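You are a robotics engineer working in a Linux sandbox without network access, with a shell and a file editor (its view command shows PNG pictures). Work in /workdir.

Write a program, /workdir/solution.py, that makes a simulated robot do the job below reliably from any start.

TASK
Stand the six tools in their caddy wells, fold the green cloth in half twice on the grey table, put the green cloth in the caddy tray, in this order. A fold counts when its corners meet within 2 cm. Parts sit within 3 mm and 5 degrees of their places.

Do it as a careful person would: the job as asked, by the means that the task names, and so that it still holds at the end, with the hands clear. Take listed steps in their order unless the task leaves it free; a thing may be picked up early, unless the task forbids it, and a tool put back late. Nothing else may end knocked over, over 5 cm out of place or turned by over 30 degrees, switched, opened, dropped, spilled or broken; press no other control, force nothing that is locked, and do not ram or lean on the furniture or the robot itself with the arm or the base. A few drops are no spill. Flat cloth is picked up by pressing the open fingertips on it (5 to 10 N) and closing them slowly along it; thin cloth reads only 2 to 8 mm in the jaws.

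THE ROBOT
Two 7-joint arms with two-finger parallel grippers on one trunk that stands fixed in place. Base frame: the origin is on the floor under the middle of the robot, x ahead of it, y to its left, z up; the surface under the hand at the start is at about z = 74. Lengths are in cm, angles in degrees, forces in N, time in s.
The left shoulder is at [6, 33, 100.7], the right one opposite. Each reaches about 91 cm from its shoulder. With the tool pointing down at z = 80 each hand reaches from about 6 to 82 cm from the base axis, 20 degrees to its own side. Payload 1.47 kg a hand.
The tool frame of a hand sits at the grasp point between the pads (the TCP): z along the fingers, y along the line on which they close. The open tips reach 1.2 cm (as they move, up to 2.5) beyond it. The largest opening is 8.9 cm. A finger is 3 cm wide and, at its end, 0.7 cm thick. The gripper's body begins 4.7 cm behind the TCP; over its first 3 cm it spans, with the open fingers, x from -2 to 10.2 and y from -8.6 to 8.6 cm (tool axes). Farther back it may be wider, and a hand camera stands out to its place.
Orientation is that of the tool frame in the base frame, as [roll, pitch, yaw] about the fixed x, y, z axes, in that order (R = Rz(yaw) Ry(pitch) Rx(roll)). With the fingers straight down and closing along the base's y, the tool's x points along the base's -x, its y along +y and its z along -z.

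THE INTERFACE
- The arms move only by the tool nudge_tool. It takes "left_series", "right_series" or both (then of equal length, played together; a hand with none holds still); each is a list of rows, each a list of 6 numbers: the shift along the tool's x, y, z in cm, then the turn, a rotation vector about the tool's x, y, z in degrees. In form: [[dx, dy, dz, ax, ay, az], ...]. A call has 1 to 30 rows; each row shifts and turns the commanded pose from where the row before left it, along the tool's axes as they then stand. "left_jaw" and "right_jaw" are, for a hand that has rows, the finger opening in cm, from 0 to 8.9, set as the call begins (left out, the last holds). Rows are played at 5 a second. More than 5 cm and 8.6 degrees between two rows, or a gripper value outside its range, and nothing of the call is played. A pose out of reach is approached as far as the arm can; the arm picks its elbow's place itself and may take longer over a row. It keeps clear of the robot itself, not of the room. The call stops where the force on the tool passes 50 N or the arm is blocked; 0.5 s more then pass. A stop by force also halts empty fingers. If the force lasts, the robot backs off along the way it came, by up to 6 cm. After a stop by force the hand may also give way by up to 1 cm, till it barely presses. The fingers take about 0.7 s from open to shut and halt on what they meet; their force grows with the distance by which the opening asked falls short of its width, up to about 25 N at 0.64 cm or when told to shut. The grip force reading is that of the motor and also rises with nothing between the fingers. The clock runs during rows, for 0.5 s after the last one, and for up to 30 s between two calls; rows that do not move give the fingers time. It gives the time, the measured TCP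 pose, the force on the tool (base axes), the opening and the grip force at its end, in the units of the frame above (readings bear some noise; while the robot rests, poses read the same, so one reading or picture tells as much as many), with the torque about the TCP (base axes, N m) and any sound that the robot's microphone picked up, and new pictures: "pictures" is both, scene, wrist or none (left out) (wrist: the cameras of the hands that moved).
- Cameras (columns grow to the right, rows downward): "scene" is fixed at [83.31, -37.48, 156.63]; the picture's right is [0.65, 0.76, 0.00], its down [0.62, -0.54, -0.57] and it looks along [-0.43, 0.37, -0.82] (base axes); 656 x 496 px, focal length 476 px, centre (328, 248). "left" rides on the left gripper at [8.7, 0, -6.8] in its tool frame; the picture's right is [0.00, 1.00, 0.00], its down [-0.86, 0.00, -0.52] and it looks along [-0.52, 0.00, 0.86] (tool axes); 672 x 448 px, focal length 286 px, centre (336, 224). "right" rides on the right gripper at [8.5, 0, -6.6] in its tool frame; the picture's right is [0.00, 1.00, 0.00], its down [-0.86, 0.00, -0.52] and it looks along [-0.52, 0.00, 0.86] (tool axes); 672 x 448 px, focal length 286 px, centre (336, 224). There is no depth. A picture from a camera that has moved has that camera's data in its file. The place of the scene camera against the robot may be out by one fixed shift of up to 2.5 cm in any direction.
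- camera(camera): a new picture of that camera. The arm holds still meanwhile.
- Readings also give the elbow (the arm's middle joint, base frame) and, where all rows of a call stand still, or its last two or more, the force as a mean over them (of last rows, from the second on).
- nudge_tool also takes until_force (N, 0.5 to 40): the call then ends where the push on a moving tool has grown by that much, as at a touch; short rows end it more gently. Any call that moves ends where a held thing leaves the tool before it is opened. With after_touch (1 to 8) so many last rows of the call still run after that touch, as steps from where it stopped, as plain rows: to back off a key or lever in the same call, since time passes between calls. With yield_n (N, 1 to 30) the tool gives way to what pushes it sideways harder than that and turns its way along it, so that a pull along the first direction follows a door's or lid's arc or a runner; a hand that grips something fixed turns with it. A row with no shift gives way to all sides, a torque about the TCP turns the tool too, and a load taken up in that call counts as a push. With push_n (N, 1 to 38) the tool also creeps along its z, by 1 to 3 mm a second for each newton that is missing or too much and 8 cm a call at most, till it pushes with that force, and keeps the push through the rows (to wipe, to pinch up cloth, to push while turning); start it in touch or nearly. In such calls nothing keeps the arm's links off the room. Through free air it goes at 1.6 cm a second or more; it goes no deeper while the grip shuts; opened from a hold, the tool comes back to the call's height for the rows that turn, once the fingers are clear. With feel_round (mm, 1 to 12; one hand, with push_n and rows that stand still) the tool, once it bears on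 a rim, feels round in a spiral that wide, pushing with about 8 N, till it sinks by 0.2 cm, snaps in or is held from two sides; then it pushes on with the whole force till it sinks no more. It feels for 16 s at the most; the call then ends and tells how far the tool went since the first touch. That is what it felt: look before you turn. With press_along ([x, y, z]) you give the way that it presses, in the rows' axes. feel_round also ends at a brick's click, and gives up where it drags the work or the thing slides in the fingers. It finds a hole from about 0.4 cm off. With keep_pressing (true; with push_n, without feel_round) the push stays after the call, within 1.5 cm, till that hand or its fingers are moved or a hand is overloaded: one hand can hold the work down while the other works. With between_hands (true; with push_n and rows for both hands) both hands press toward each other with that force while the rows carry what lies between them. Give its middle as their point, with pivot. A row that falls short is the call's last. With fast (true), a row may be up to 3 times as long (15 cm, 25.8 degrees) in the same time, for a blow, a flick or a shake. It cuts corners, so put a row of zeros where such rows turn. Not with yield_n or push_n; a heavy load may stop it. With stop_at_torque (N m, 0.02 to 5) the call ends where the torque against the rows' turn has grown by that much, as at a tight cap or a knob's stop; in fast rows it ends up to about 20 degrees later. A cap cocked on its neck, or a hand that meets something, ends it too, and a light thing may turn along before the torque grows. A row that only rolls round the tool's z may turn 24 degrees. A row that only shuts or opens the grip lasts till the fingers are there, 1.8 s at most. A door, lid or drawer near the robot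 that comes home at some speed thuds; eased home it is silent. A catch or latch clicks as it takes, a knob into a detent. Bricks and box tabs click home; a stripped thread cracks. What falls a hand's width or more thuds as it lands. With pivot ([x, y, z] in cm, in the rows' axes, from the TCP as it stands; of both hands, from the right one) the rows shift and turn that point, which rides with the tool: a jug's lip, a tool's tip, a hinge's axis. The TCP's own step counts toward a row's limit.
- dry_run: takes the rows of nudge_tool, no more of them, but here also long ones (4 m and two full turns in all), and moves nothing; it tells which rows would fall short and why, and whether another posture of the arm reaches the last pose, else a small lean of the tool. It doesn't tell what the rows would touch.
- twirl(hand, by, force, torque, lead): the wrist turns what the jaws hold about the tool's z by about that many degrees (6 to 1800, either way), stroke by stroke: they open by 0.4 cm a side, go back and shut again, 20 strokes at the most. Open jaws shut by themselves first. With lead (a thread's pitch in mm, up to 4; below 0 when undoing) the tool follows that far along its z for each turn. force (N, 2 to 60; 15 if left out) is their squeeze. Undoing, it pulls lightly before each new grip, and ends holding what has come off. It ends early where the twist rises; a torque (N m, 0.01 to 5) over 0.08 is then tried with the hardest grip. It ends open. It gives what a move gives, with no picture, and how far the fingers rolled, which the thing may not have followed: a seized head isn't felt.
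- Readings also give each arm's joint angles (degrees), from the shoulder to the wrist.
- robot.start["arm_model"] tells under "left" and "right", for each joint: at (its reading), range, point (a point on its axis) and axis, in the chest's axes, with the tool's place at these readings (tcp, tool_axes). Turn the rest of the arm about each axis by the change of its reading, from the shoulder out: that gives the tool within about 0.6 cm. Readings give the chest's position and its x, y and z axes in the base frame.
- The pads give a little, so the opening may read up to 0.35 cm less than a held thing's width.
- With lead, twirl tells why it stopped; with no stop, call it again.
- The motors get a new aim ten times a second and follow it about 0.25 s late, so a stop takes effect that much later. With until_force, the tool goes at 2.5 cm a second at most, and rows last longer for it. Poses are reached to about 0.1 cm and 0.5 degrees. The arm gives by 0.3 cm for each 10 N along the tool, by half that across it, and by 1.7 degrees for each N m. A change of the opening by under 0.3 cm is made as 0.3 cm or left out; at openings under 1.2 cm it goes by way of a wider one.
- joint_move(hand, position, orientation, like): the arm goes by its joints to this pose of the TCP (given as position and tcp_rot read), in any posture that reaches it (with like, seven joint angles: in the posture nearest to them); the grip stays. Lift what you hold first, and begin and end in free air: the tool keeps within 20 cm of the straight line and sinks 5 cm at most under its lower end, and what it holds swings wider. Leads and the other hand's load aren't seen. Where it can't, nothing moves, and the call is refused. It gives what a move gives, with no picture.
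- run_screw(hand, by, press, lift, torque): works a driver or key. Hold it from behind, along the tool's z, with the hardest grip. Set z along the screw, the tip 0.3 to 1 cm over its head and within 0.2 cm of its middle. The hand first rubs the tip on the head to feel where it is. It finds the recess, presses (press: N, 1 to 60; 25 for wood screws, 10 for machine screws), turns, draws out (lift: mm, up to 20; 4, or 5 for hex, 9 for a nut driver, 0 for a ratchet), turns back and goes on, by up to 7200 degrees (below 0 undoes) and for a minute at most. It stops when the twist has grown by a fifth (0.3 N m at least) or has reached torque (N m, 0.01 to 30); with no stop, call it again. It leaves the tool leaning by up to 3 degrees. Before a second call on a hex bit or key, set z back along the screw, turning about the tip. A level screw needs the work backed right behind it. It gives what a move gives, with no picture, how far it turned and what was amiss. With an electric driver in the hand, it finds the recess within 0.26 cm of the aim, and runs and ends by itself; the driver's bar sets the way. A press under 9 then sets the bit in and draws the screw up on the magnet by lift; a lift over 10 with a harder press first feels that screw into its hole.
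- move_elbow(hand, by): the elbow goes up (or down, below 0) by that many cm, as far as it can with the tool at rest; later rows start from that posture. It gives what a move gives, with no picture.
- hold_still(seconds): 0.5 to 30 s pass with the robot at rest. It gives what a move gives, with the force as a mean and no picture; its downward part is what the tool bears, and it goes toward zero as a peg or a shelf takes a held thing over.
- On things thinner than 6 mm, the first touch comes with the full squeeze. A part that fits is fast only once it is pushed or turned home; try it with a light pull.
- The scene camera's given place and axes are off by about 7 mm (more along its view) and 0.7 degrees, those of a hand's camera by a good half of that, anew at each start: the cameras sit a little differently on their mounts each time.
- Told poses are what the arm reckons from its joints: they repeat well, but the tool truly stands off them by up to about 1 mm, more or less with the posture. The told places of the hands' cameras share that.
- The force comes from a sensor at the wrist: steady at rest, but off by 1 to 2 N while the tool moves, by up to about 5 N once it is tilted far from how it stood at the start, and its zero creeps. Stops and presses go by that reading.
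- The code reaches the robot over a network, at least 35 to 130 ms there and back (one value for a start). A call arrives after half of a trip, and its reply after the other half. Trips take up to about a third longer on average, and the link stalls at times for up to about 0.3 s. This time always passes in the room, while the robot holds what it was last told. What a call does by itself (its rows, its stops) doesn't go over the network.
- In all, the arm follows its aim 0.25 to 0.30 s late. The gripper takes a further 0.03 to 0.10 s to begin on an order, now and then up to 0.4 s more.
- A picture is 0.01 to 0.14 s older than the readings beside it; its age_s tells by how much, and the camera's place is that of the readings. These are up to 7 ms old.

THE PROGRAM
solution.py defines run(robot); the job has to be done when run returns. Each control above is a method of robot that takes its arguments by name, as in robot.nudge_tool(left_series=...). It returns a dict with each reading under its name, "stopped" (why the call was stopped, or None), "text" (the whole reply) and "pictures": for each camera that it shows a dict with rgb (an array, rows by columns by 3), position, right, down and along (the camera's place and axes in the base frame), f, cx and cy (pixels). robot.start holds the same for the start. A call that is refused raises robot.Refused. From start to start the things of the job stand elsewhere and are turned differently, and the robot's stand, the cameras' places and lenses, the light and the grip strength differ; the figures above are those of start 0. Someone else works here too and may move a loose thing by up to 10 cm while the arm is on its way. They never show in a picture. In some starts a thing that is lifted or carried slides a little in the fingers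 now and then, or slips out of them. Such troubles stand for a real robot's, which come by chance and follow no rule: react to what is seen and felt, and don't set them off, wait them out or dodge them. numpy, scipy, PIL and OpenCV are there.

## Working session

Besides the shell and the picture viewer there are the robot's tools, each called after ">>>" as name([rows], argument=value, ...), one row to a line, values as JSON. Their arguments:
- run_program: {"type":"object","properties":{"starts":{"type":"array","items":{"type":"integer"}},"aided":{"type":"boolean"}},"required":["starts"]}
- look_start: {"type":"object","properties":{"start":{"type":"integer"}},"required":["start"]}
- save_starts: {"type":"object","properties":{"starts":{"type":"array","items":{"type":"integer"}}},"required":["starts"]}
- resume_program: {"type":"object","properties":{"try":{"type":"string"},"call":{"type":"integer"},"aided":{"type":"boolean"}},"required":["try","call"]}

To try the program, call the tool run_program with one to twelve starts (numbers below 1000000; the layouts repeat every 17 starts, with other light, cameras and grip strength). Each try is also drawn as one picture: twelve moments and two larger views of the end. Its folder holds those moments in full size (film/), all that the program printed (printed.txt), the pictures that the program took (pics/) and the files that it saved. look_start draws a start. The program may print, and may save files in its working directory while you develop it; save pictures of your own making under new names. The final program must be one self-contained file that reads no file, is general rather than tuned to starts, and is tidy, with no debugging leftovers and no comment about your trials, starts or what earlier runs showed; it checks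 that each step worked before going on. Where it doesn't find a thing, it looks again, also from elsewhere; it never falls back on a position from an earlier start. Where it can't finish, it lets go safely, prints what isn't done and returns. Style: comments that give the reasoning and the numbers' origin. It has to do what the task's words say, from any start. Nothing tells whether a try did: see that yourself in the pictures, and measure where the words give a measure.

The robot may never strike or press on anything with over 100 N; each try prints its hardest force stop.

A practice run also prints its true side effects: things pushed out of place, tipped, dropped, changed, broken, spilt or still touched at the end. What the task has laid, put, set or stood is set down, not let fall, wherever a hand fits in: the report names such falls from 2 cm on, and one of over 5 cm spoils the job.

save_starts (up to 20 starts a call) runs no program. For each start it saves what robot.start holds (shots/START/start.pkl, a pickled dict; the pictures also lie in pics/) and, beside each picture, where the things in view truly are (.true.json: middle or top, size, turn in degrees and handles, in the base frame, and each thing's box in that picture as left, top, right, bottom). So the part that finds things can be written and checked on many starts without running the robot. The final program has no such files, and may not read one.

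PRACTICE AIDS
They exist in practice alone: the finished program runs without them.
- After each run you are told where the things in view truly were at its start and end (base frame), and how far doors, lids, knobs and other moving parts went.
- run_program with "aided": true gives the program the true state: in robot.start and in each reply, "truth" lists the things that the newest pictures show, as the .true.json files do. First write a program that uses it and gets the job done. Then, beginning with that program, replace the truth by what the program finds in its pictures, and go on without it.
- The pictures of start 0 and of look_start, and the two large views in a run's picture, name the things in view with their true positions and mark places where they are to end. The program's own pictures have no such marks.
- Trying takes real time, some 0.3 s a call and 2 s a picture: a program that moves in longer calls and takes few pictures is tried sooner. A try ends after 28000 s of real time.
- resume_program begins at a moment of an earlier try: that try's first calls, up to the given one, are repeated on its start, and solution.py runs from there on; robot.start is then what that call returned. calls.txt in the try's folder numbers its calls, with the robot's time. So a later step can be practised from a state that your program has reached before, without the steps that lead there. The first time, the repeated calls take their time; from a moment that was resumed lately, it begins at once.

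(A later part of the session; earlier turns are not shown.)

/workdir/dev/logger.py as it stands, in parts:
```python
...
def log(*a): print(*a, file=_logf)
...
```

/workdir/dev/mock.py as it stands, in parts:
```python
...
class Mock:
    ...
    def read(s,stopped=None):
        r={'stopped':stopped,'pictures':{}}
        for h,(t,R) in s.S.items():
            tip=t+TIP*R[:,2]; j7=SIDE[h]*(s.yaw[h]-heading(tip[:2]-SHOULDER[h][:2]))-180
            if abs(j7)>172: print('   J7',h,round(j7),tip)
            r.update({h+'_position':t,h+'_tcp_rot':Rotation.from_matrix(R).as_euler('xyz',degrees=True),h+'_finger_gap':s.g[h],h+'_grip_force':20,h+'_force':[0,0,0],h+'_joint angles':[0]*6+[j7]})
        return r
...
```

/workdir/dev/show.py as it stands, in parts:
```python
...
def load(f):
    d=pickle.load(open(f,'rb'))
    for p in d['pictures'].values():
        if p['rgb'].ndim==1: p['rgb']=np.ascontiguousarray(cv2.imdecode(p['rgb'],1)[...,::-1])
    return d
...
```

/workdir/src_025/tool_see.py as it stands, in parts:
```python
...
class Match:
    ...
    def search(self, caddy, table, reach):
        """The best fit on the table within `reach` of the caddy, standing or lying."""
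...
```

```bash
cd /workdir && for s in 1 10 4 6 7; do sed -n '/^== fold1/,/^== fold2/p' runs/029_start$s/log.txt | cut -c1-220 | grep -A6 -m1 'GRIP' | grep -v '^      >' | cut -c1-150; echo; done; python3 dev/show.py 4 0.58 '029_start1:176:r' '029_start4:191:r' '029_start6:229:r' '029_start7:200:r' '029_start10:304:r' '029_start1:162:r' '029_start4:177:r' '029_start7:186:r'
```

```text
  GRIP 4.5 10 0.5
  #173 nudge w1111 t418.5   | r [37.88, -37.25, 75.07, -180.4, 0.3, 0.1] 2 F[0.2, -0.2, 0.3] g0.22 22.7 j7 -9.9
  #174 nudge w1131 t421.1   | r [37.94, -37.24, 91.51, -179.9, -0.2, -0.1] 10 F[0.2, 0.0, 0.1] g0.22 22.9 j7 -14.5
  #175 nudge w1145 t423.2   | r [37.85, -26.06, 91.5, -179.9, 0.1, 0.1] 7 F[0.1, -0.2, 0.0] g0.22 23.3 j7 -0.9
  #176 nudge w1149 t424.0   | r [37.84, -26.08, 91.5, -179.9, 0.1, 0.0] 1 F[0.1, -0.2, 0.1] g0.22 22.8 j7 -0.9
      cloth [[40.5, -26.5, 74.3], [37.9, -34.3, 74.1], [44.5, -26.6, 76.0], [41.5, -24.3, 77.3]] 0.14 93.1
** hang 0.22 MEET [3.9, 4.0, 4.3, 8.2, 10.3, 11.1] [[2.7, -0.4, -17.2], [0.1, -8.2, -17.4], [6.7, -0.5, -15.5], [3.7, 1.8, -14.2]] 176

  GRIP 4.5 10 0.96
  #301 nudge w2047 t714.7   | r [37.86, -28.39, 75.12, -179.4, 0.0, -0.2] 2 F[0.2, -0.1, 0.1] g0.92 26.8 j7 130.2
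  #302 nudge w2059 t717.3   | r [37.84, -28.51, 91.6, -179.5, -0.0, 0.1] 10 F[0.3, -0.1, -0.3] g0.92 27.6 j7 143.1
  #303 nudge w2068 t719.4   | r [37.76, -17.24, 91.44, -179.5, -0.0, 0.2] 7 F[0.2, 0.1, 0.0] g0.92 27.3 j7 157.5
  #304 nudge w2071 t720.2   | r [37.75, -17.26, 91.43, -179.5, -0.0, 0.1] 1 F[0.4, -0.2, 0.2] g0.92 27.3 j7 157.5
      cloth [[35.5, -29.9, 74.8], [44.5, -18.7, 78.1], [44.4, -16.5, 76.9], [39.0, -17.9, 75.6]] 0.17 92.7
** hang 0.92 MEET [2.5, 5.7, 6.1, 12.5, 14.7, 16.2] [[-2.2, -12.6, -16.6], [6.8, -1.4, -13.3], [6.7, 0.8, -14.5], [1.3, -0.6, -15.8]] 304

  GRIP 4.5 10 0.53
  #188 nudge w1123 t464.2   | r [40.62, -41.15, 74.97, -178.8, 0.2, 0.0] 2 F[-0.2, 0.3, 0.0] g0.21 27.3 j7 -13.6
  #189 nudge w1138 t466.8   | r [40.66, -41.12, 91.52, -178.3, -0.2, -0.01] 10 F[-0.1, 0.0, -0.2] g0.21 27.1 j7 -19.1
  #190 nudge w1146 t468.8   | r [40.43, -29.98, 91.46, -178.7, 0.1, 0.1] 7 F[0.0, 0.1, -0.1] g0.21 26.9 j7 -5.8
  #191 nudge w1150 t469.5   | r [40.43, -29.99, 91.47, -178.7, 0.1, 0.1] 1 F[0.0, 0.1, -0.3] g0.21 26.9 j7 -5.8
      cloth [[45.9, -27.6, 74.1], [46.9, -28.5, 76.9], [49.9, -28.4, 79.6], [45.3, -26.6, 76.6]] 0.09 93.2
** hang 0.21 MEET [2.5, 2.8, 3.1, 4.0, 5.8, 6.8] [[5.5, 2.4, -17.4], [6.5, 1.5, -14.6], [9.5, 1.6, -11.9], [4.9, 3.4, -14.9]] 191

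  GRIP 4.5 10 0.25
  #226 nudge w1740 t546.3   | r [40.39, -28.8, 75.14, -180.8, -0.2, -0.1] 2 F[0.0, -0.4, -0.2] g0.22 27.8 j7 29.5
  #227 nudge w1756 t548.9   | r [40.34, -28.81, 91.58, -180.3, 0.1, 0.3] 10 F[-0.2, -0.5, -0.6] g0.22 27.9 j7 33.3
  #228 nudge w1766 t550.9   | r [40.57, -17.62, 91.46, -180.4, 0.0, 0.1] 7 F[-0.1, -0.6, -0.5] g0.22 27.7 j7 41.6
  #229 nudge w1771 t551.7   | r [40.57, -17.63, 91.46, -180.4, 0.0, 0.1] 1 F[-0.1, -0.6, -0.4] g0.22 27.8 j7 41.6
      cloth [[46.7, -16.4, 74.6], [47.9, -17.0, 77.4], [47.1, -18.0, 77.0], [36.8, -28.7, 74.1]] 0.16 92.7
** hang 0.22 MEET [1.3, 2.9, 3.1, 15.1, 15.8, 16.5] [[6.1, 1.2, -16.9], [7.3, 0.6, -14.1], [6.5, -0.4, -14.5], [-3.8, -11.1, -17.4]] 229

  GRIP 4.5 10 0.59
  #197 nudge w1348 t503.0   | r [37.51, -28.08, 75.11, -179.4, -0.0, 0.0] 2 F[-0.4, 0.1, 0.2] g0.59 6.7 j7 130.5
  #198 nudge w1377 t505.7   | r [37.51, -28.03, 91.45, -178.9, -0.3, -0.21] 10 F[-0.5, 0.1, -0.2] g0.59 6.1 j7 144.1
  #199 nudge w1404 t507.8   | r [37.27, -16.91, 91.49, -178.9, 0.1, 0.0] 7 F[-0.2, 0.2, 0.0] g0.59 6.4 j7 157.9
  #200 nudge w1415 t508.6   | r [37.27, -16.92, 91.49, -178.9, 0.1, 0.0] 1 F[0.0, -0.1, 0.0] g0.59 5.8 j7 157.9
      cloth [[43.5, -14.2, 76.7], [43.6, -16.3, 77.3], [45.1, -16.4, 77.3], [42.5, -14.0, 76.7]] 0.07 92.7
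** hang 0.59 MEET [1.0, 1.5, 2.2, 2.6, 2.8, 3.6] [[6.2, 2.7, -14.8], [6.3, 0.6, -14.2], [7.8, 0.5, -14.2], [5.2, 2.9, -14.8]] 200

8
```

View /workdir/viz/a.png

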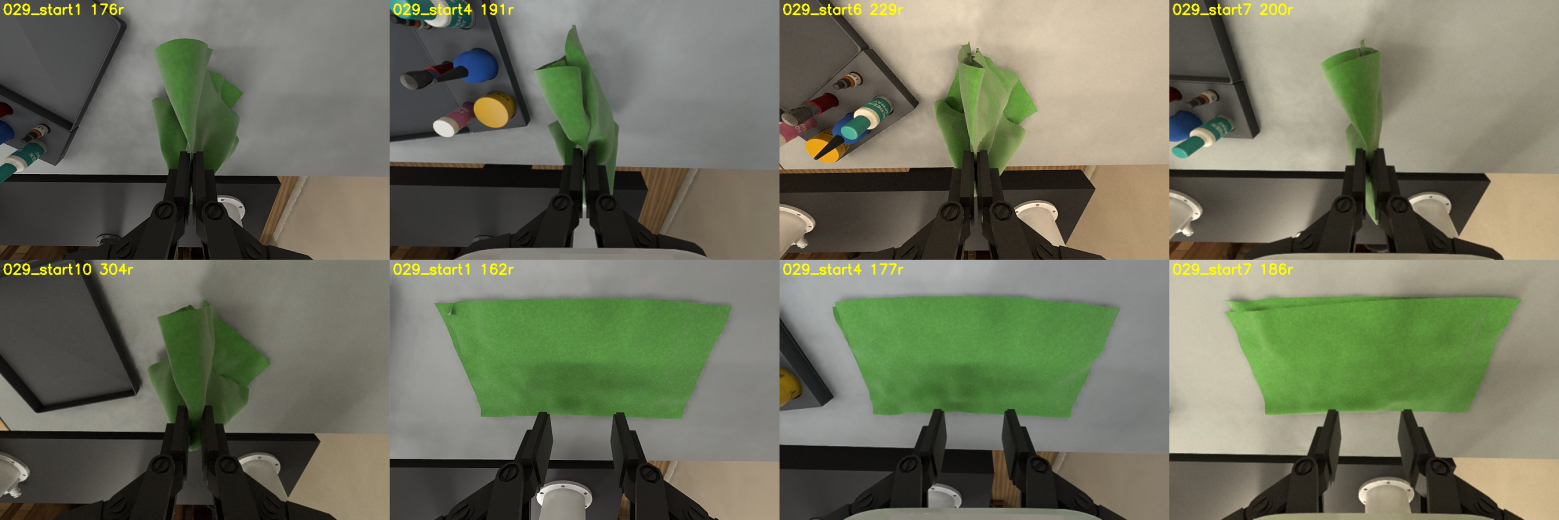

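```bash
cd /workdir && for d in runs/028_*; do echo "${d#runs/028_} $(grep -E -m2 '^\*\* catch|== before' $d/log.txt | cut -c1-110 | tr '\n' ' ')"; done; grep -n -A12 "def lay_fold" runs/028_start6/solution.py 2>/dev/null | head -20; ls runs/028_start6 | grep -v pkl; sed -n '/def lay_fold/,/self.folds, self/p' src_025/cloth_do.py
```

```text
start0 == before [16.03 31.84] MEET [0.8, 1.2, 30.9, 31.2, 31.5, 31.8] ** catch hard 0 gap 0.8 0.48 top 5.2 bottom 4.6 [2.4 2.8 2.3 2.3] 125 
start1 
start11 == before [16.05 32.01] MEET [0.4, 0.6, 31.2, 31.3, 31.5, 31.6] ** catch hard 0 gap 0.42 0.42 top 5.8 bottom 5.0 [2.4  2.91 2.9  2.6 ] 148 
start13 
start14 
start16 == before [15.98 31.96] MEET [0.6, 1.2, 30.5, 31.1, 31.7, 32.3] ** catch hard 0 gap 0.67 0.36 top 7.3 bottom 2.2 [2.39 2.2  2.3  2.58] 78 
start2 == before [15.98 31.7 ] MEET [0.4, 0.9, 31.2, 31.3, 31.7, 31.8] ** catch lean 0 gap 0.36 0.36 top 4.8 bottom 4.4 [2.2 2.6 2.2 2.2] 85 
start4 == before [16.06 31.76] MEET [0.4, 0.5, 31.6, 31.7, 31.8, 31.9] ** catch light 0 gap 0.48 0.48 top 5.0 bottom 4.5 [2.1 2.9 2.4 2.1] 102 
start5 == before [17.2  31.89] MEET [3.2, 6.1, 29.2, 30.1, 31.3, 32.6] ** catch wide 0 gap 0.64 0.52 top 11.6 bottom 4.4 [4.4 4.5 4.3 2.8] 97 
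start6 == before [16.1  31.86] MEET [0.5, 0.9, 31.3, 31.6, 31.7, 32.0] ** catch lean 0 gap 0.29 0.29 top 5.9 bottom 5.7 [2.2 2.3 3.6 3.5] 93 
start7 == before [16.41 31.85] MEET [1.3, 2.7, 30.3, 31.3, 31.4, 32.3] ** catch hard 0 gap 0.24 0.24 top 5.0 bottom 5.1 [2.39 2.52 2.61 2.58] 116 
start8 == before [15.99 31.49] MEET [0.5, 1.1, 30.4, 30.9, 31.3, 31.8] ** catch edge 0 gap 0.28 0.28 top 4.2 bottom 0.6 [0.1  2.02 2.17 0.49] 110 
1602:    def lay_fold(self, ends, yaws, way):
1603-        """Lay the hanging halves along `way`, so that the hands end at `ends`, and let go.
1604-
1605-        They hang 14.5 cm; an 8 cm drag draws both straight, and the lean tips the fold over forward.
1606-        """
1607-        path = ((-22.5, 17.5, 0), (-20.5, 14.5, 0), (-13.5, 11.5, 0), (-2, 1.8, 20), (0, 0.8, 20))
1608-        self.hands.lay(ends, yaws, way, [(on, TABLE + z, lean) for on, z, lean in path], step=2)
1609-        self.hands.release(2.5 * way, opening=1.5)
1610-        self.hands.where, self.hands.laid_at = np.mean(list(ends.values()), axis=0) - 7 * way, None
1611-        self.folds, self.fold_way = self.folds + 1, way
1612-
1613-    def fold_once(self, outline, ends):
1614-        """Both hands lift the middle line by its ends."""
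calls.txt
film
film.png
log.txt
pics
printed.txt
solution.py
    def lay_fold(self, ends, yaws, way):
        """Lay the hanging halves along `way`, so that the hands end at `ends`, and let go.

        They hang 14.5 cm; an 8 cm drag draws both straight, and the lean tips the fold over forward.
        """
        path = ((-22.5, 17.5, 0), (-20.5, 14.5, 0), (-13.5, 11.5, 0), (-2, 1.8, 20), (0, 0.8, 20))
        self.hands.lay(ends, yaws, way, [(on, TABLE + z, lean) for on, z, lean in path], step=2)
        self.hands.release(2.5 * way, opening=1.5)
        self.hands.where, self.hands.laid_at = np.mean(list(ends.values()), axis=0) - 7 * way, None
        self.folds, self.fold_way = self.folds + 1, way
```

```bash
cd /workdir && grep -B16 -m1 '^\*\* catch' runs/028_start11/log.txt | cut -c1-175; echo; sed -n '/^== fold1/,/GRIP/p' runs/029_start4/log.txt | cut -c1-175 | head -9; for d in 028_start11 028_start4 028_start16 029_start4 029_start1 029_start6 029_start7; do python3 - <<E
import pickle,glob,re
ls=open('runs/$d/log.txt').read().split('\n')
k=[i for i,l in enumerate(ls) if l.startswith('== before') or l.startswith('== fold1')][0]
print('$d',[l for l in ls[:k] if 'cloth [' in l][-1])
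E
done
```

```text
  #136 nudge w1240 t335.1 right_jaw=8.9  | r [35.02, -28.42, 104.06, -179.98, 18.1, 0.1] 16 F[1.1, -0.4, -1.4] g8.89 0.1 j7 41.5
      cloth [[48.5, -43.9, 74.1], [48.4, -43.8, 74.5], [48.4, -12.3, 74.2], [47.9, -12.6, 74.1]] 0.51 75.5
== before [16.05 32.01] MEET [0.4, 0.6, 31.2, 31.3, 31.5, 31.6]
  #137 nudge w1242 t337.6 right_jaw=4.5  | r [40.78, -28.48, 76.99, -179.5, -0.4, 0.1] 9 F[0.3, 0.0, -0.9] g4.48 0.2 j7 28.5
  #138 nudge w1248 t339.8 until_force=3 TOUCH | r [40.92, -28.31, 74.05, -179.6, 0.1, -0.2] 8 F[-0.4, -0.9, 2.9] g4.48 0.3 j7 30.6
  #139 nudge w1252 t340.8 push_n=10  | r [40.96, -28.25, 74.04, -179.6, 0.1, -0.3] 2 F[-2.7, -1.1, 11.7] g4.56 2.1 j7 31.0
  #140 nudge w1256 t342.0 push_n=10 right_jaw=4.0  | r [41.03, -28.23, 74.1, -179.5, 0.5, 0.0] 1 F[-0.9, -0.5, 9.6] g3.99 1.7 j7 30.6
  #141 nudge w1261 t343.0 push_n=10 right_jaw=3.5  | r [41.08, -28.24, 74.14, -179.5, 0.7, 0.01] 1 F[0.0, -0.5, 9.9] g3.61 2.1 j7 30.6
  #142 nudge w1266 t344.0 push_n=10 right_jaw=3.0  | r [41.14, -28.21, 74.18, -179.5, 0.4, -0.1] 1 F[-1.7, -1.0, 14.7] g3.08 2.0 j7 30.7
  #143 nudge w1271 t344.9 push_n=10 right_jaw=2.5  | r [41.16, -28.19, 74.21, -179.4, 0.6, 0.01] 1 F[-0.1, 1.0, 9.4] g2.51 1.1 j7 30.5
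  #144 nudge w1275 t345.9 push_n=10 right_jaw=2.0  | r [41.13, -28.29, 74.18, -179.5, 0.3, -0.1] 1 F[-1.1, -0.3, 13.5] g2.09 1.5 j7 30.4
  #145 nudge w1280 t346.9 push_n=10 right_jaw=1.5  | r [41.14, -28.28, 74.19, -179.5, 0.5, -0.2] 1 F[-0.2, -0.3, 9.9] g1.6 3.2 j7 30.5
  #146 nudge w1288 t348.1 push_n=10 right_jaw=0.0  | r [41.1, -28.18, 74.18, -179.4, 0.5, 0.21] 1 F[-1.6, 0.5, 10.0] g0.42 28.0 j7 30.3
  #147 nudge w1302 t349.3   | r [40.57, -28.46, 77.73, -179.4, 0.0, -0.3] 3 F[0.3, 0.1, -1.1] g0.42 27.7 j7 28.4
  #148 nudge w1311 t350.1   | r [40.6, -28.48, 77.71, -179.4, 0.0, -0.2] 1 F[0.2, 0.1, -0.9] g0.42 28.0 j7 28.3
      cloth [[48.1, -41.5, 74.1], [47.5, -40.9, 74.6], [48.6, -15.2, 74.2], [48.1, -15.2, 74.1]] 0.41 79.9
** catch hard 0 gap 0.42 0.42 top 5.8 bottom 5.0 [2.4  2.91 2.9  2.6 ] 148

== fold1 495 [16.21 31.52  0.9 ] MEET [0.7, 1.2, 30.8, 31.4, 31.7, 32.3] [ 7.45 36.76] 176
  #177 nudge w1034 t444.2 right_jaw=4.5  | r [40.62, -41.07, 84.93, -178.2, -0.4, -0.01] 8 F[0.2, 0.1, 0.1] g4.47 0.1 j7 -18.9
      cloth [[47.3, -24.9, 74.1], [48.1, -56.6, 74.1], [48.4, -57.2, 74.1], [47.9, -25.8, 74.6]] 0.49 75.4
  same right 1.0
  PINCH r D 17.0 closing off diag 27 lean 0
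  #178 nudge w1041 t448.3 until_force=4 right_jaw=4.5  | r [40.63, -41.16, 76.53, -178.4, 0.0, -0.0] 6 F[-0.1, 0.1, 0.1] g4.47 0.0 j7 -15.2
  #179 nudge w1047 t450.4 until_force=3 TOUCH | r [40.68, -41.2, 74.09, -178.5, 0.0, -0.0] 7 F[-0.1, 0.1, 1.3] g4.47 0.3 j7 -12.9
  #180 nudge w1053 t451.4 push_n=10  | r [40.69, -41.18, 74.04, -178.5, 0.1, -0.1] 2 F[-2.4, -0.2, 9.5] g4.56 1.4 j7 -12.6
  #181 nudge w1058 t452.3 push_n=10 right_jaw=4.0  | r [40.78, -41.14, 74.12, -178.4, 0.2, 0.01] 1 F[-2.1, 0.9, 12.0] g4.03 2.2 j7 -12.9
028_start11       cloth [[48.5, -43.9, 74.1], [48.4, -43.8, 74.5], [48.4, -12.3, 74.2], [47.9, -12.6, 74.1]] 0.51 75.5
028_start4       cloth [[51.5, -24.6, 74.3], [51.5, -56.3, 74.5], [51.2, -56.5, 74.1], [51.2, -24.7, 74.1]] 0.51 75.3
028_start16       cloth [[51.3, -12.1, 74.3], [51.4, -43.8, 74.1], [51.6, -44.4, 74.2], [51.2, -13.3, 74.3]] 0.5 75.4
029_start4       cloth [[47.3, -24.9, 74.1], [48.1, -56.6, 74.1], [48.4, -57.2, 74.1], [47.9, -25.8, 74.6]] 0.49 75.4
029_start1       cloth [[45.5, -21.1, 74.4], [45.2, -52.8, 74.1], [45.4, -53.4, 74.2], [44.4, -23.0, 75.2]] 0.5 75.2
029_start6       cloth [[48.2, -12.5, 74.6], [48.3, -14.0, 74.7], [46.5, -45.2, 74.1], [48.0, -43.9, 74.1]] 0.51 75.4
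029_start7       cloth [[45.0, -12.6, 74.6], [44.3, -42.5, 74.6], [45.5, -43.6, 75.2], [43.9, -12.1, 74.8]] 0.5 75.3
```

```bash
cd /workdir && python3 - <<'E'
import glob,re,numpy as np
for f in sorted(glob.glob('runs/028_*/log.txt')):
    ls=open(f).read().split('\n')
    for i,l in enumerate(ls):
        if l.startswith('** catch pre'):
            j=max(k for k in range(i) if ls[k].startswith('== before'))
            cl=[(k,ls[k]) for k in range(j-2,i) if 'cloth [' in ls[k]]
            C=[np.array(eval(x[x.index('['):x.rindex(']')+1])) for _,x in cl]
            n=[re.search(r'#(\d+)',[y for y in ls[:k] if y.startswith('  #')][-1]).group(1) for k,_ in cl]
            print(f,l[:30],n,[x.split()[-1] for _,x in cl]); print(np.round(C[1]-C[0],1).tolist())
            print([re.search(r' g(\S+)',y).group(1) for y in ls[j:i] if y.startswith('  #')])
E
```

```text
runs/028_start2/log.txt ** catch pre -7 gap 0.44 0.44  ['107', '114', '120'] ['76.8', '77.1', '80.8']
[[-1.9, 1.0, -0.1], [0.0, 0.0, 0.0], [0.0, 0.0, 0.0], [-1.8, 1.0, 0.0]]
['6.47', '6.53', '6.55', '0.36', '0.36', '4.45', '4.45', '4.45', '4.47', '4.47', '0.44', '0.44', '0.44']
runs/028_start4/log.txt ** catch pre 0 gap 0.4 0.4 top ['143', '150', '156'] ['75.6', '78.3', '82.2']
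[[-1.9, -1.1, 0.0], [-2.7, 0.9, 0.0], [-2.8, 0.9, 0.0], [-1.6, -0.5, 0.0]]
['6.49', '6.51', '6.55', '0.4', '0.4', '4.51', '4.51', '4.51', '4.51', '4.56', '0.4', '0.4', '0.4']
runs/028_start6/log.txt ** catch pre 7 gap 0.43 0.43 t ['168', '175', '181'] ['77.0', '77.4', '81.7']
[[0.1, -0.2, 0.0], [0.1, -0.3, 0.0], [-2.0, -1.2, 0.0], [-2.0, -1.0, 0.0]]
['6.48', '6.48', '6.52', '0.47', '0.47', '4.46', '4.46', '4.46', '4.46', '4.46', '0.43', '0.43', '0.43']
runs/028_start7/log.txt ** catch pre 7 gap 0.76 0.73 t ['121', '128', '134'] ['76.2', '77.4', '81.8']
[[-2.2, -0.7, -0.1], [-2.9, -1.0, 0.0], [-2.9, -1.3, 0.0], [-2.3, -1.0, 0.0]]
['6.45', '6.48', '6.51', '0.43', '0.41', '4.51', '4.51', '4.51', '4.51', '4.59', '0.76', '0.73', '0.73']
runs/028_start8/log.txt ** catch pre -7 gap 0.35 0.35  ['137', '144', '150'] ['77.5', '77.8', '80.2']
[[-2.3, 1.8, 0.0], [-1.3, 2.2, -0.1], [-0.5, 1.1, 0.1], [-0.2, 1.2, 0.0]]
['6.47', '6.51', '6.51', '0.38', '0.38', '4.48', '4.48', '4.48', '4.51', '4.51', '0.35', '0.35', '0.35']
```

```bash
cd /workdir && python3 dev/show.py 4 0.58 '028_start4:150,156:r' '028_start2:114,120:r' '028_start6:175,181:r' '028_start7:128,134:r'
```

```text
8
```

View /workdir/viz/a.png

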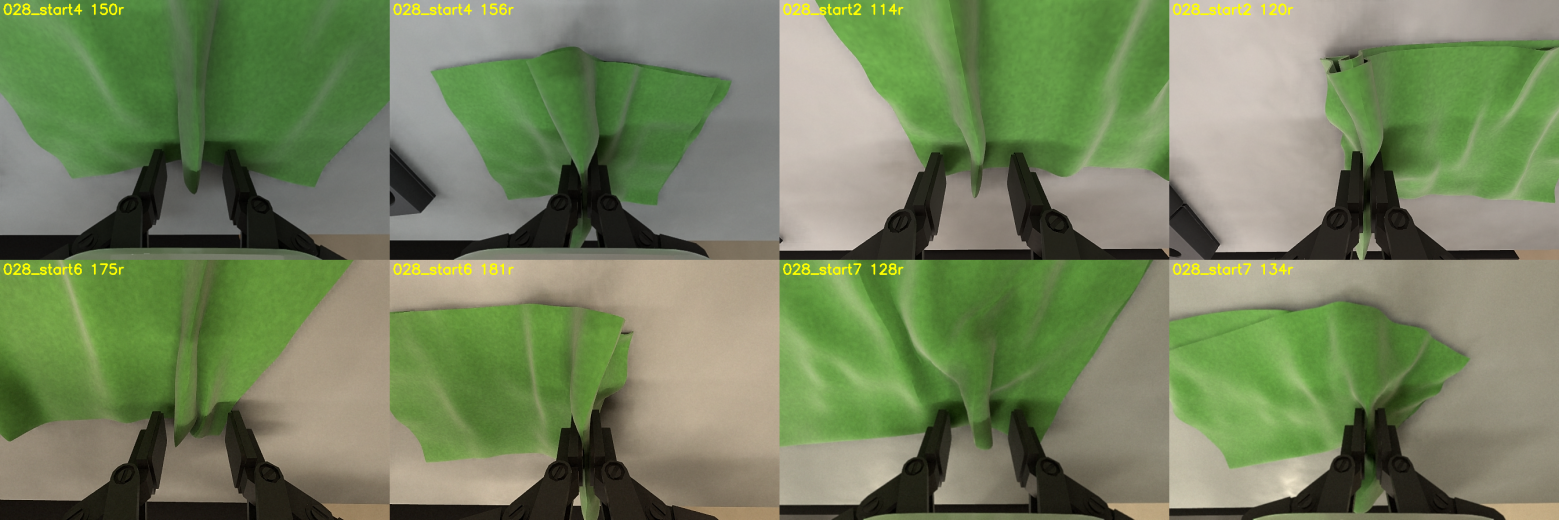

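```bash
cd /workdir && cat dev/mk.py dev/v.sh dev/build.py dev/ed.py; cat src/tool_do.py; for s in 2 10; do grep -E -A1 '^      cloth' runs/029_start$s/log.txt | grep -B1 '  ears' | head -6 | grep cloth; done; grep -E '#(156|128) ' runs/029_start{2,10}/log.txt | cut -c1-120; python3 -c "
import pickle
d=pickle.load(open('/workdir/shots/0/start.pkl','rb')); print(d['arm_model']['right']['range'])"
```

```text
"""mk.py RUN main.py : dev build for resuming RUN, with the calibration from its log"""
from lib import *
import subprocess
run='runs/'+sys.argv[1]
L=[l for l in open(run+'/log.txt') if l.startswith('calibrated')][-1]
place=np.array(re.findall(r'\[([^\]]*)\]',L)[0].split(),float).tolist(); near,left=map(float,L.split()[-2:])
head=f'''
def resumed(robot):
    place = Workplace(Logged(robot))
    place.caddy = Caddy({place})
    place.mount = {{'left': np.array({mount_of(run,'left').tolist()}), 'right': np.array({mount_of(run).tolist()})}}
    place.table.near, place.table.left = {near}, {left}
    for t in place.tools: t.foot = on_level(place.caddy.well(t.well), FLOOR)
    return place, ClothWork(place)
def snap(c, label):
    c.arms.stay(['right'], 1, pictures='wrist')
    log('**', label, DEV_meet(c), DEV_corners(c).tolist(), c.arms.robot.n)
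'''
open('dev/_main.py','w').write(head+open(sys.argv[2]).read())
subprocess.run(['python3','dev/build.py','dev/_main.py'])
# v.sh RUN main.py 'VARIANT'
(cat dev/$2; echo "VARIANT = $3") > dev/_v.py; python3 dev/mk.py $1 dev/_v.py
"""build.py main.py [modules..]  -> dev solution;  build.py final -> final"""
import sys
MODS=['motion','view','caddy','tool_see','cloth_see','work','tool_do','cloth_do']
import os
s=''.join(open(f'src/{n}.py').read() for n in MODS if os.path.exists(f'src/{n}.py'))
if sys.argv[1]=='final':
    s+=open('src/main.py').read()
    s=''.join(l for l in s.splitlines(True) if not l.rstrip().endswith('# DEV'))
else:
    s+=open('dev/logger.py').read()+open(sys.argv[1]).read()
open('solution.py','w').write(s); compile(s,'solution.py','exec'); print(len(s.splitlines()),'lines')
def sub(f,a,b):
    f='/workdir/'+f; s=open(f).read(); assert s.count(a)==1,(f,a,s.count(a)); open(f,'w').write(s.replace(a,b))
def between(f,a,b,new):
    f='/workdir/'+f; s=open(f).read(); i=s.index(a); j=s.index(b,i+1) if b else len(s); open(f,'w').write(s[:i]+new+s[j:])


# ---------------------------------------------------------------------------
# Standing the tools in their wells
# ---------------------------------------------------------------------------

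class ToolWork:
    def __init__(self, place):
        self.place, self.arms, self.tools = place, place.arms, place.tools
        self.hand = "left"

    def others(self, tool):
        return [other for other in self.tools if other is not tool and other.foot is not None]

    def obstacles(self, tool):
        return np.vstack([np.zeros((0, 4))] + [other.balls() for other in self.others(tool)])

    def in_well(self, tool):
        return tool.foot is not None and tool.standing() and dist(tool.foot[:2], self.place.caddy.well(tool.well)) < 0.5

    def take_hand(self, *points):
        """Work with the hand whose arm is about half stretched (48 cm) at the points; keep it if in doubt."""
        def strain(hand):
            return max(abs(dist(xy[:2], SHOULDER[hand][:2]) - 48) for xy in points)

        if strain(self.hand) > max(17, strain(OTHER[self.hand])):
            self.hand = OTHER[self.hand]
        self.place.park(OTHER[self.hand])
        return self.hand

    def look_down(self, xy):
        """Two views of a place, 16 cm apart, so that what one tool hides in one shows in the other."""
        hand = self.take_hand(xy)
        yaw = free_yaw(hand, xy, self.place.caddy.yaw + 90 * round((self.arms.pose(hand)[3] - self.place.caddy.yaw) / 90))[0]
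        arm = heading(xy - SHOULDER[hand][:2])
        yaw = arm + SIDE[hand] * np.clip(SIDE[hand] * (yaw - arm), 60, 300)
        return [self.place.look(hand, aimed(on_level(xy + aside * towards(yaw + 90), RIM), 100, yaw, off=20))
                for aside in (-8, 8)]

    def survey(self):
        """Bring the places of the caddy and of all tools up to date."""
        place = self.place
        views = self.look_down(place.caddy.middle)
        caddy = place.follow_caddy(self.hand, views)
        if caddy is None:
            place.find_caddy()
            views = self.look_down(place.caddy.middle)
            caddy = place.follow_caddy(self.hand, views)
        if caddy is None:
            raise Setback("I lost sight of the caddy")
        for tool in self.tools:
            if tool.foot is not None and place.caddy.outside(tool.foot[:2]) < 0:
                tool.foot = on_level(caddy.to_base(place.caddy.to_own(tool.foot[:2])), tool.foot[2])
        place.caddy = caddy
        for tool in self.tools:
            self.locate(tool, views, 12)
        for side in ((0, -20), (16, -4), (-16, -4), (0, 20)):
            missing = [tool for tool in self.tools if tool.foot is None]
            if missing:
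                views = self.look_down(caddy.to_base(side))
                for tool in missing:
                    self.locate(tool, views, 30)

    def locate(self, tool, views, reach):
        """Look for the tool where it was and, if it isn't there, all over the views."""
        caddy, match = self.place.caddy, Match(tool, views, self.others(tool))
        fit = (0.0, None, UP)
        if self.in_well(tool) and match.likeness(tool.foot, UP, tool.sunk) > 0.6 * tool.usual:
            return
        if tool.foot is not None and tool.standing():
            fit = match.upright(tool.foot[:2], caddy)
        log('  locate', tool.name, fit[0], fit[1], *DEV_truth(self, tool))  # DEV
        if fit[0] < tool.usual - 0.15:
            fit = max(fit, match.search(caddy, self.place.table, reach), key=lambda fit: fit[0])
            log('  search', tool.name, *fit)  # DEV
        _, tool.foot, tool.axis = fit if fit[0] > 0.7 * tool.usual else (0.0, None, UP)
        tool.sunk = caddy.sunk(tool.foot) if tool.foot is not None and tool.standing() else 0.0

    def grip_yaws(self, tool, hand, feet, opening):
        """A yaw at each of two places of the tool's foot, with room round the fingers, and as like as can be.

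        The arm's own small errors cancel if the hand doesn't turn in between.
        """
        balls, yaws = self.obstacles(tool), SIDE[hand] * np.arange(-60, 400, 7.5)
        merits = []
        for foot in feet:
            arm = heading(foot[:2] - SHOULDER[hand][:2])
            room = np.array([hand_clearance(pose(foot, foot[2] + tool.grip, yaw), opening, balls) for yaw in yaws])
            merits.append(np.minimum(room, 1.2) - 0.1 * np.maximum(np.abs(SIDE[hand] * (yaws - arm) - 180) - 130, 0)
                          - 0.0005 * np.abs(yaws - self.arms.pose(hand)[3]))
        merit = merits[0][:, None] + merits[1] - 0.008 * np.abs(yaws[:, None] - yaws)
        first, second = np.unravel_index(merit.argmax(), merit.shape)
        log('yaws', yaws[first], yaws[second], merits[0][first], merits[1][second])  # DEV
        return yaws[first], yaws[second]

    def low_way(self, tool, start, end):
        """The lowest way for the held tool between two poses that clears the other tools by 0.7 cm."""
        balls = self.obstacles(tool)
        vias = [(start[:2] + end[:2]) / 2] + [self.place.caddy.to_base((u, w)) for u in range(-8, 9, 2) for w in range(-12, 10, 3)]
        vias.sort(key=lambda via: dist(start[:2], via) + dist(via, end[:2]))
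        all_known = len(self.others(tool)) == len(self.tools) - 1
        for z in RIM + tool.grip + np.arange(1.5, 10 * all_known, 2.0):
            for via in vias:
                way = np.array([at_height(start, z), pose(via, z, (start[3] + end[3]) / 2), at_height(end, z)])
                poses = [a + t * (b - a) for a, b in zip(way, way[1:]) for t in np.linspace(0, 1, 12)]
                low = balls[balls[:, 2] > z - tool.grip - 0.7]
                if all(np.all(np.linalg.norm(low[:, :2] - p[:2], axis=1) > tool.radius + 0.9)
                       and hand_clearance(p, 2 * tool.radius, balls) > 0.5 for p in poses):
                    return list(way)
        return [at_height(p, CLEAR + tool.grip) for p in (start, end)]

    def sight_well(self, tool, hand, yaw):
        """The well's middle, seen from the same pose over it as the tool will be: the camera's errors cancel."""
        place = self.place
        view = place.look(hand, pose(place.caddy.well(tool.well), CLEAR, yaw))
        for other in self.others(tool):
            other.blot(view, view.clear)
        caddy = place.follow_caddy(hand, [view])
        if caddy is None or dist(caddy.well(tool.well), place.caddy.well(tool.well)) > 0.8:
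            raise Setback("the caddy isn't where it was")
        log('  well', place.caddy.well(tool.well), caddy.well(tool.well), well_middle(view, caddy, tool.well))  # DEV
        return well_middle(view, caddy, tool.well)

    def pick(self, tool, hand, yaw, opening):
        """Take the standing tool from above."""
        place, arms = self.place, self.arms
        # Look again from above it and from round it: it may have been moved while the hand came.
        for z in (CLEAR, tool.foot[2] + tool.grip):
            p = pose(tool.foot, z, yaw)
            if z == CLEAR:
                place.go(**{hand: place.way_to(hand, p)}, jaw=opening, rest=1, look=True)
            else:
                place.go(**{hand: [at_height(p, CLEAR - 1), p]}, step=1.5, until_force=4, rest=1, look=True)
            if dist(arms.pose(hand)[:3], p[:3]) > 0.4:
                raise Setback("the hand doesn't get to the " + tool.name)
            match = Match(tool, [place.view(hand)], self.others(tool))
            likeness, foot, _ = match.adjust(tool.foot, UP, np.eye(3)[:2], sunk=tool.sunk)
            log('  pick', z, likeness, foot, foot - tool.foot, *DEV_truth(self, tool))  # DEV
            if likeness < tool.usual * (0.75 if z == CLEAR else 0.5) or dist(foot, tool.foot) > 0.7:
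                raise Setback("the " + tool.name + " isn't where it was")
            if z == CLEAR:
                tool.foot = foot
        arms.stay([hand], jaw=max(2 * tool.radius - 1.5, 0), pictures="wrist")
        if not self.holding(tool, hand):
            raise Setback("the fingers missed the " + tool.name)

    def holding(self, tool, hand):
        """The blower's rubber gives by up to 1 cm; empty fingers shut 1.5 cm further than the tool is wide."""
        return -1.25 < self.arms.gap(hand) - 2 * tool.radius < 0.5

    def in_hand(self, tool, hand, foot, along):
        """Where the last picture shows the held tool's foot (tool axes), if it has moved along that axis only."""
        R, tips = self.arms.tool_axes(hand), self.arms.pose(hand)[:3]
        match = Match(tool, [self.place.view(hand)])
        for step in (0.6, 0.2):
            likeness, found, _ = match.adjust(tips + R @ foot, -R[:, 2], [R[:, along]], step=step)
            foot = (found - tips) @ R
        log('  in hand', likeness, foot - (0, 0, tool.grip), 'tips', tips, *DEV_truth(self, tool))  # DEV
        if likeness < 0.4 or not self.holding(tool, hand):
            raise Setback("the " + tool.name + " isn't in the hand")
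        return foot

    def seat(self, tool, hand, over, below):
        """Lower the tool, whose foot is `below` the fingertips, into the well under the pose `over`."""
        arms = self.arms

        def seated():
            log('  depth', arms.pose(hand)[2] - below - FLOOR)  # DEV
            return arms.pose(hand)[2] - below < FLOOR + 0.8

        # The chamfer leads the foot in from 0.2 cm off. The light caddy would be dragged along by
        # a tool that slid on its rim, so the tool is lifted between the places that are tried.
        for shift in [np.zeros(2), *(0.25 * towards(np.array([0, 180, 60, 240, 120, 300])).T)]:
            p = pose(over[:2] + shift, RIM + below + 0.5, over[3])
            self.place.go(**{hand: [at_height(arms.pose(hand), max(arms.pose(hand)[2], p[2])), p]}, step=1)
            arms.move(**{hand: at_height(p, FLOOR + tool.grip - 0.7)}, step=0.2, until_force=3)
            if not seated():
                arms.call("nudge_tool", **{hand + "_series": [[0, 0, 0.02, 0, 0, 0]] * 10}, push_n=6, yield_n=1)
            if seated():
                return True
        return False

    def stand(self, tool):
        """Take one standing tool to its well."""
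        place, arms = self.place, self.arms
        well = on_level(place.caddy.well(tool.well), FLOOR)
        hand, opening = self.take_hand(tool.foot, well), 2 * tool.radius + 1.6
        yaws = self.grip_yaws(tool, hand, (tool.foot, well), opening)
        well[:2] = self.sight_well(tool, hand, yaws[1])
        self.pick(tool, hand, yaws[0], opening)
        foot = self.in_hand(tool, hand, np.array([0, 0, tool.grip]), along=0)
        way = self.low_way(tool, pose(tool.foot, 0, yaws[0]), pose(well, 0, yaws[1]))
        place.go(**{hand: way}, step=2, rest=1, look=True)
        below = np.clip(self.in_hand(tool, hand, foot, along=2)[2], tool.grip, tool.grip + 1.5)
        if self.seat(tool, hand, way[-1], below):
            tool.foot, tool.sunk = well, RIM - FLOOR
        else:
            # It sits askew in the fingers or the caddy has moved: stand it where it stood and begin anew.
            place.go(**{hand: [at_height(p, p[2] + below - tool.grip) for p in way[::-1]]}, step=2)
            arms.move(**{hand: at_height(way[0], tool.foot[2] + below - 1)}, step=0.3, until_force=3)
        self.let_go(hand)

    def let_go(self, hand):
        """Open just enough to clear the tool, and not its neighbours, and rise."""
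        arms = self.arms
        arms.stay([hand], jaw=min(arms.gap(hand) + 2, OPEN))
        arms.move(**{hand: at_height(arms.pose(hand), max(arms.pose(hand)[2], CLEAR))}, step=2)

    def run(self):
        tries = {tool: 0 for tool in self.tools}
        for _ in range(12):
            try:
                self.survey()
                to_do = [tool for tool in self.tools if not self.in_well(tool) and tool.foot is not None and tool.standing()]
                if not to_do:
                    break
                tool = min(to_do, key=lambda tool: tries[tool] // 3)
                tries[tool] += 1
                log('==', tool.name)  # DEV
                self.stand(tool)
            except Setback as setback:
                print('setback', str(setback)[-60:], self.arms.robot.n)  # DEV
                log('SETBACK', setback)  # DEV
                self.let_go(self.hand)
        print([tool.name for tool in self.tools if not self.in_well(tool)])
      cloth [[60.8, -10.0, 74.1], [59.2, -40.2, 74.1], [29.7, -41.7, 74.6], [29.7, -10.9, 74.1]] 0.96 75.3
      cloth [[54.4, -10.8, 74.1], [53.2, -40.7, 74.1], [22.8, -42.3, 74.2], [23.3, -10.6, 74.3]] 0.99 74.8
      cloth [[54.5, -12.2, 74.3], [23.6, -11.8, 74.1], [22.5, -42.2, 74.3], [50.6, -40.1, 74.1]] 0.96 75.1
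      cloth [[22.9, -10.5, 74.2], [23.0, -40.6, 74.1], [53.9, -42.4, 74.4], [52.0, -14.4, 74.1]] 0.96 75.1
runs/029_start2/log.txt:  #128 nudge w838 t344.7   | l [58.5, -16.19, 105.49, -0.06, 14.72, -13.42] 8 F[-0.4, -0.3, -0.7
runs/029_start2/log.txt:  #156 nudge w1138 t414.2 right_jaw=8.9  | r [33.66, -26.74, 112.05, -179.87, 17.7, 0.23] 12 F[-
runs/029_start10/log.txt:  #128 nudge w698 t313.2 right_jaw=8.9  | r [33.61, -26.83, 112.08, -180.18, 18.0, 0.04] 12 F[0
runs/029_start10/log.txt:  #156 nudge w981 t389.0 until_force=1.5 TOUCH | r [29.07, -38.41, 109.06, -180.7, -0.2, -0.1] 
[[-175.0, 175.0], [-116.0, 118.0], [-175.0, 175.0], [-3.0, 181.0], [-175.0, 175.0], [-95.0, 178.0], [-175.0, 175.0]]
```

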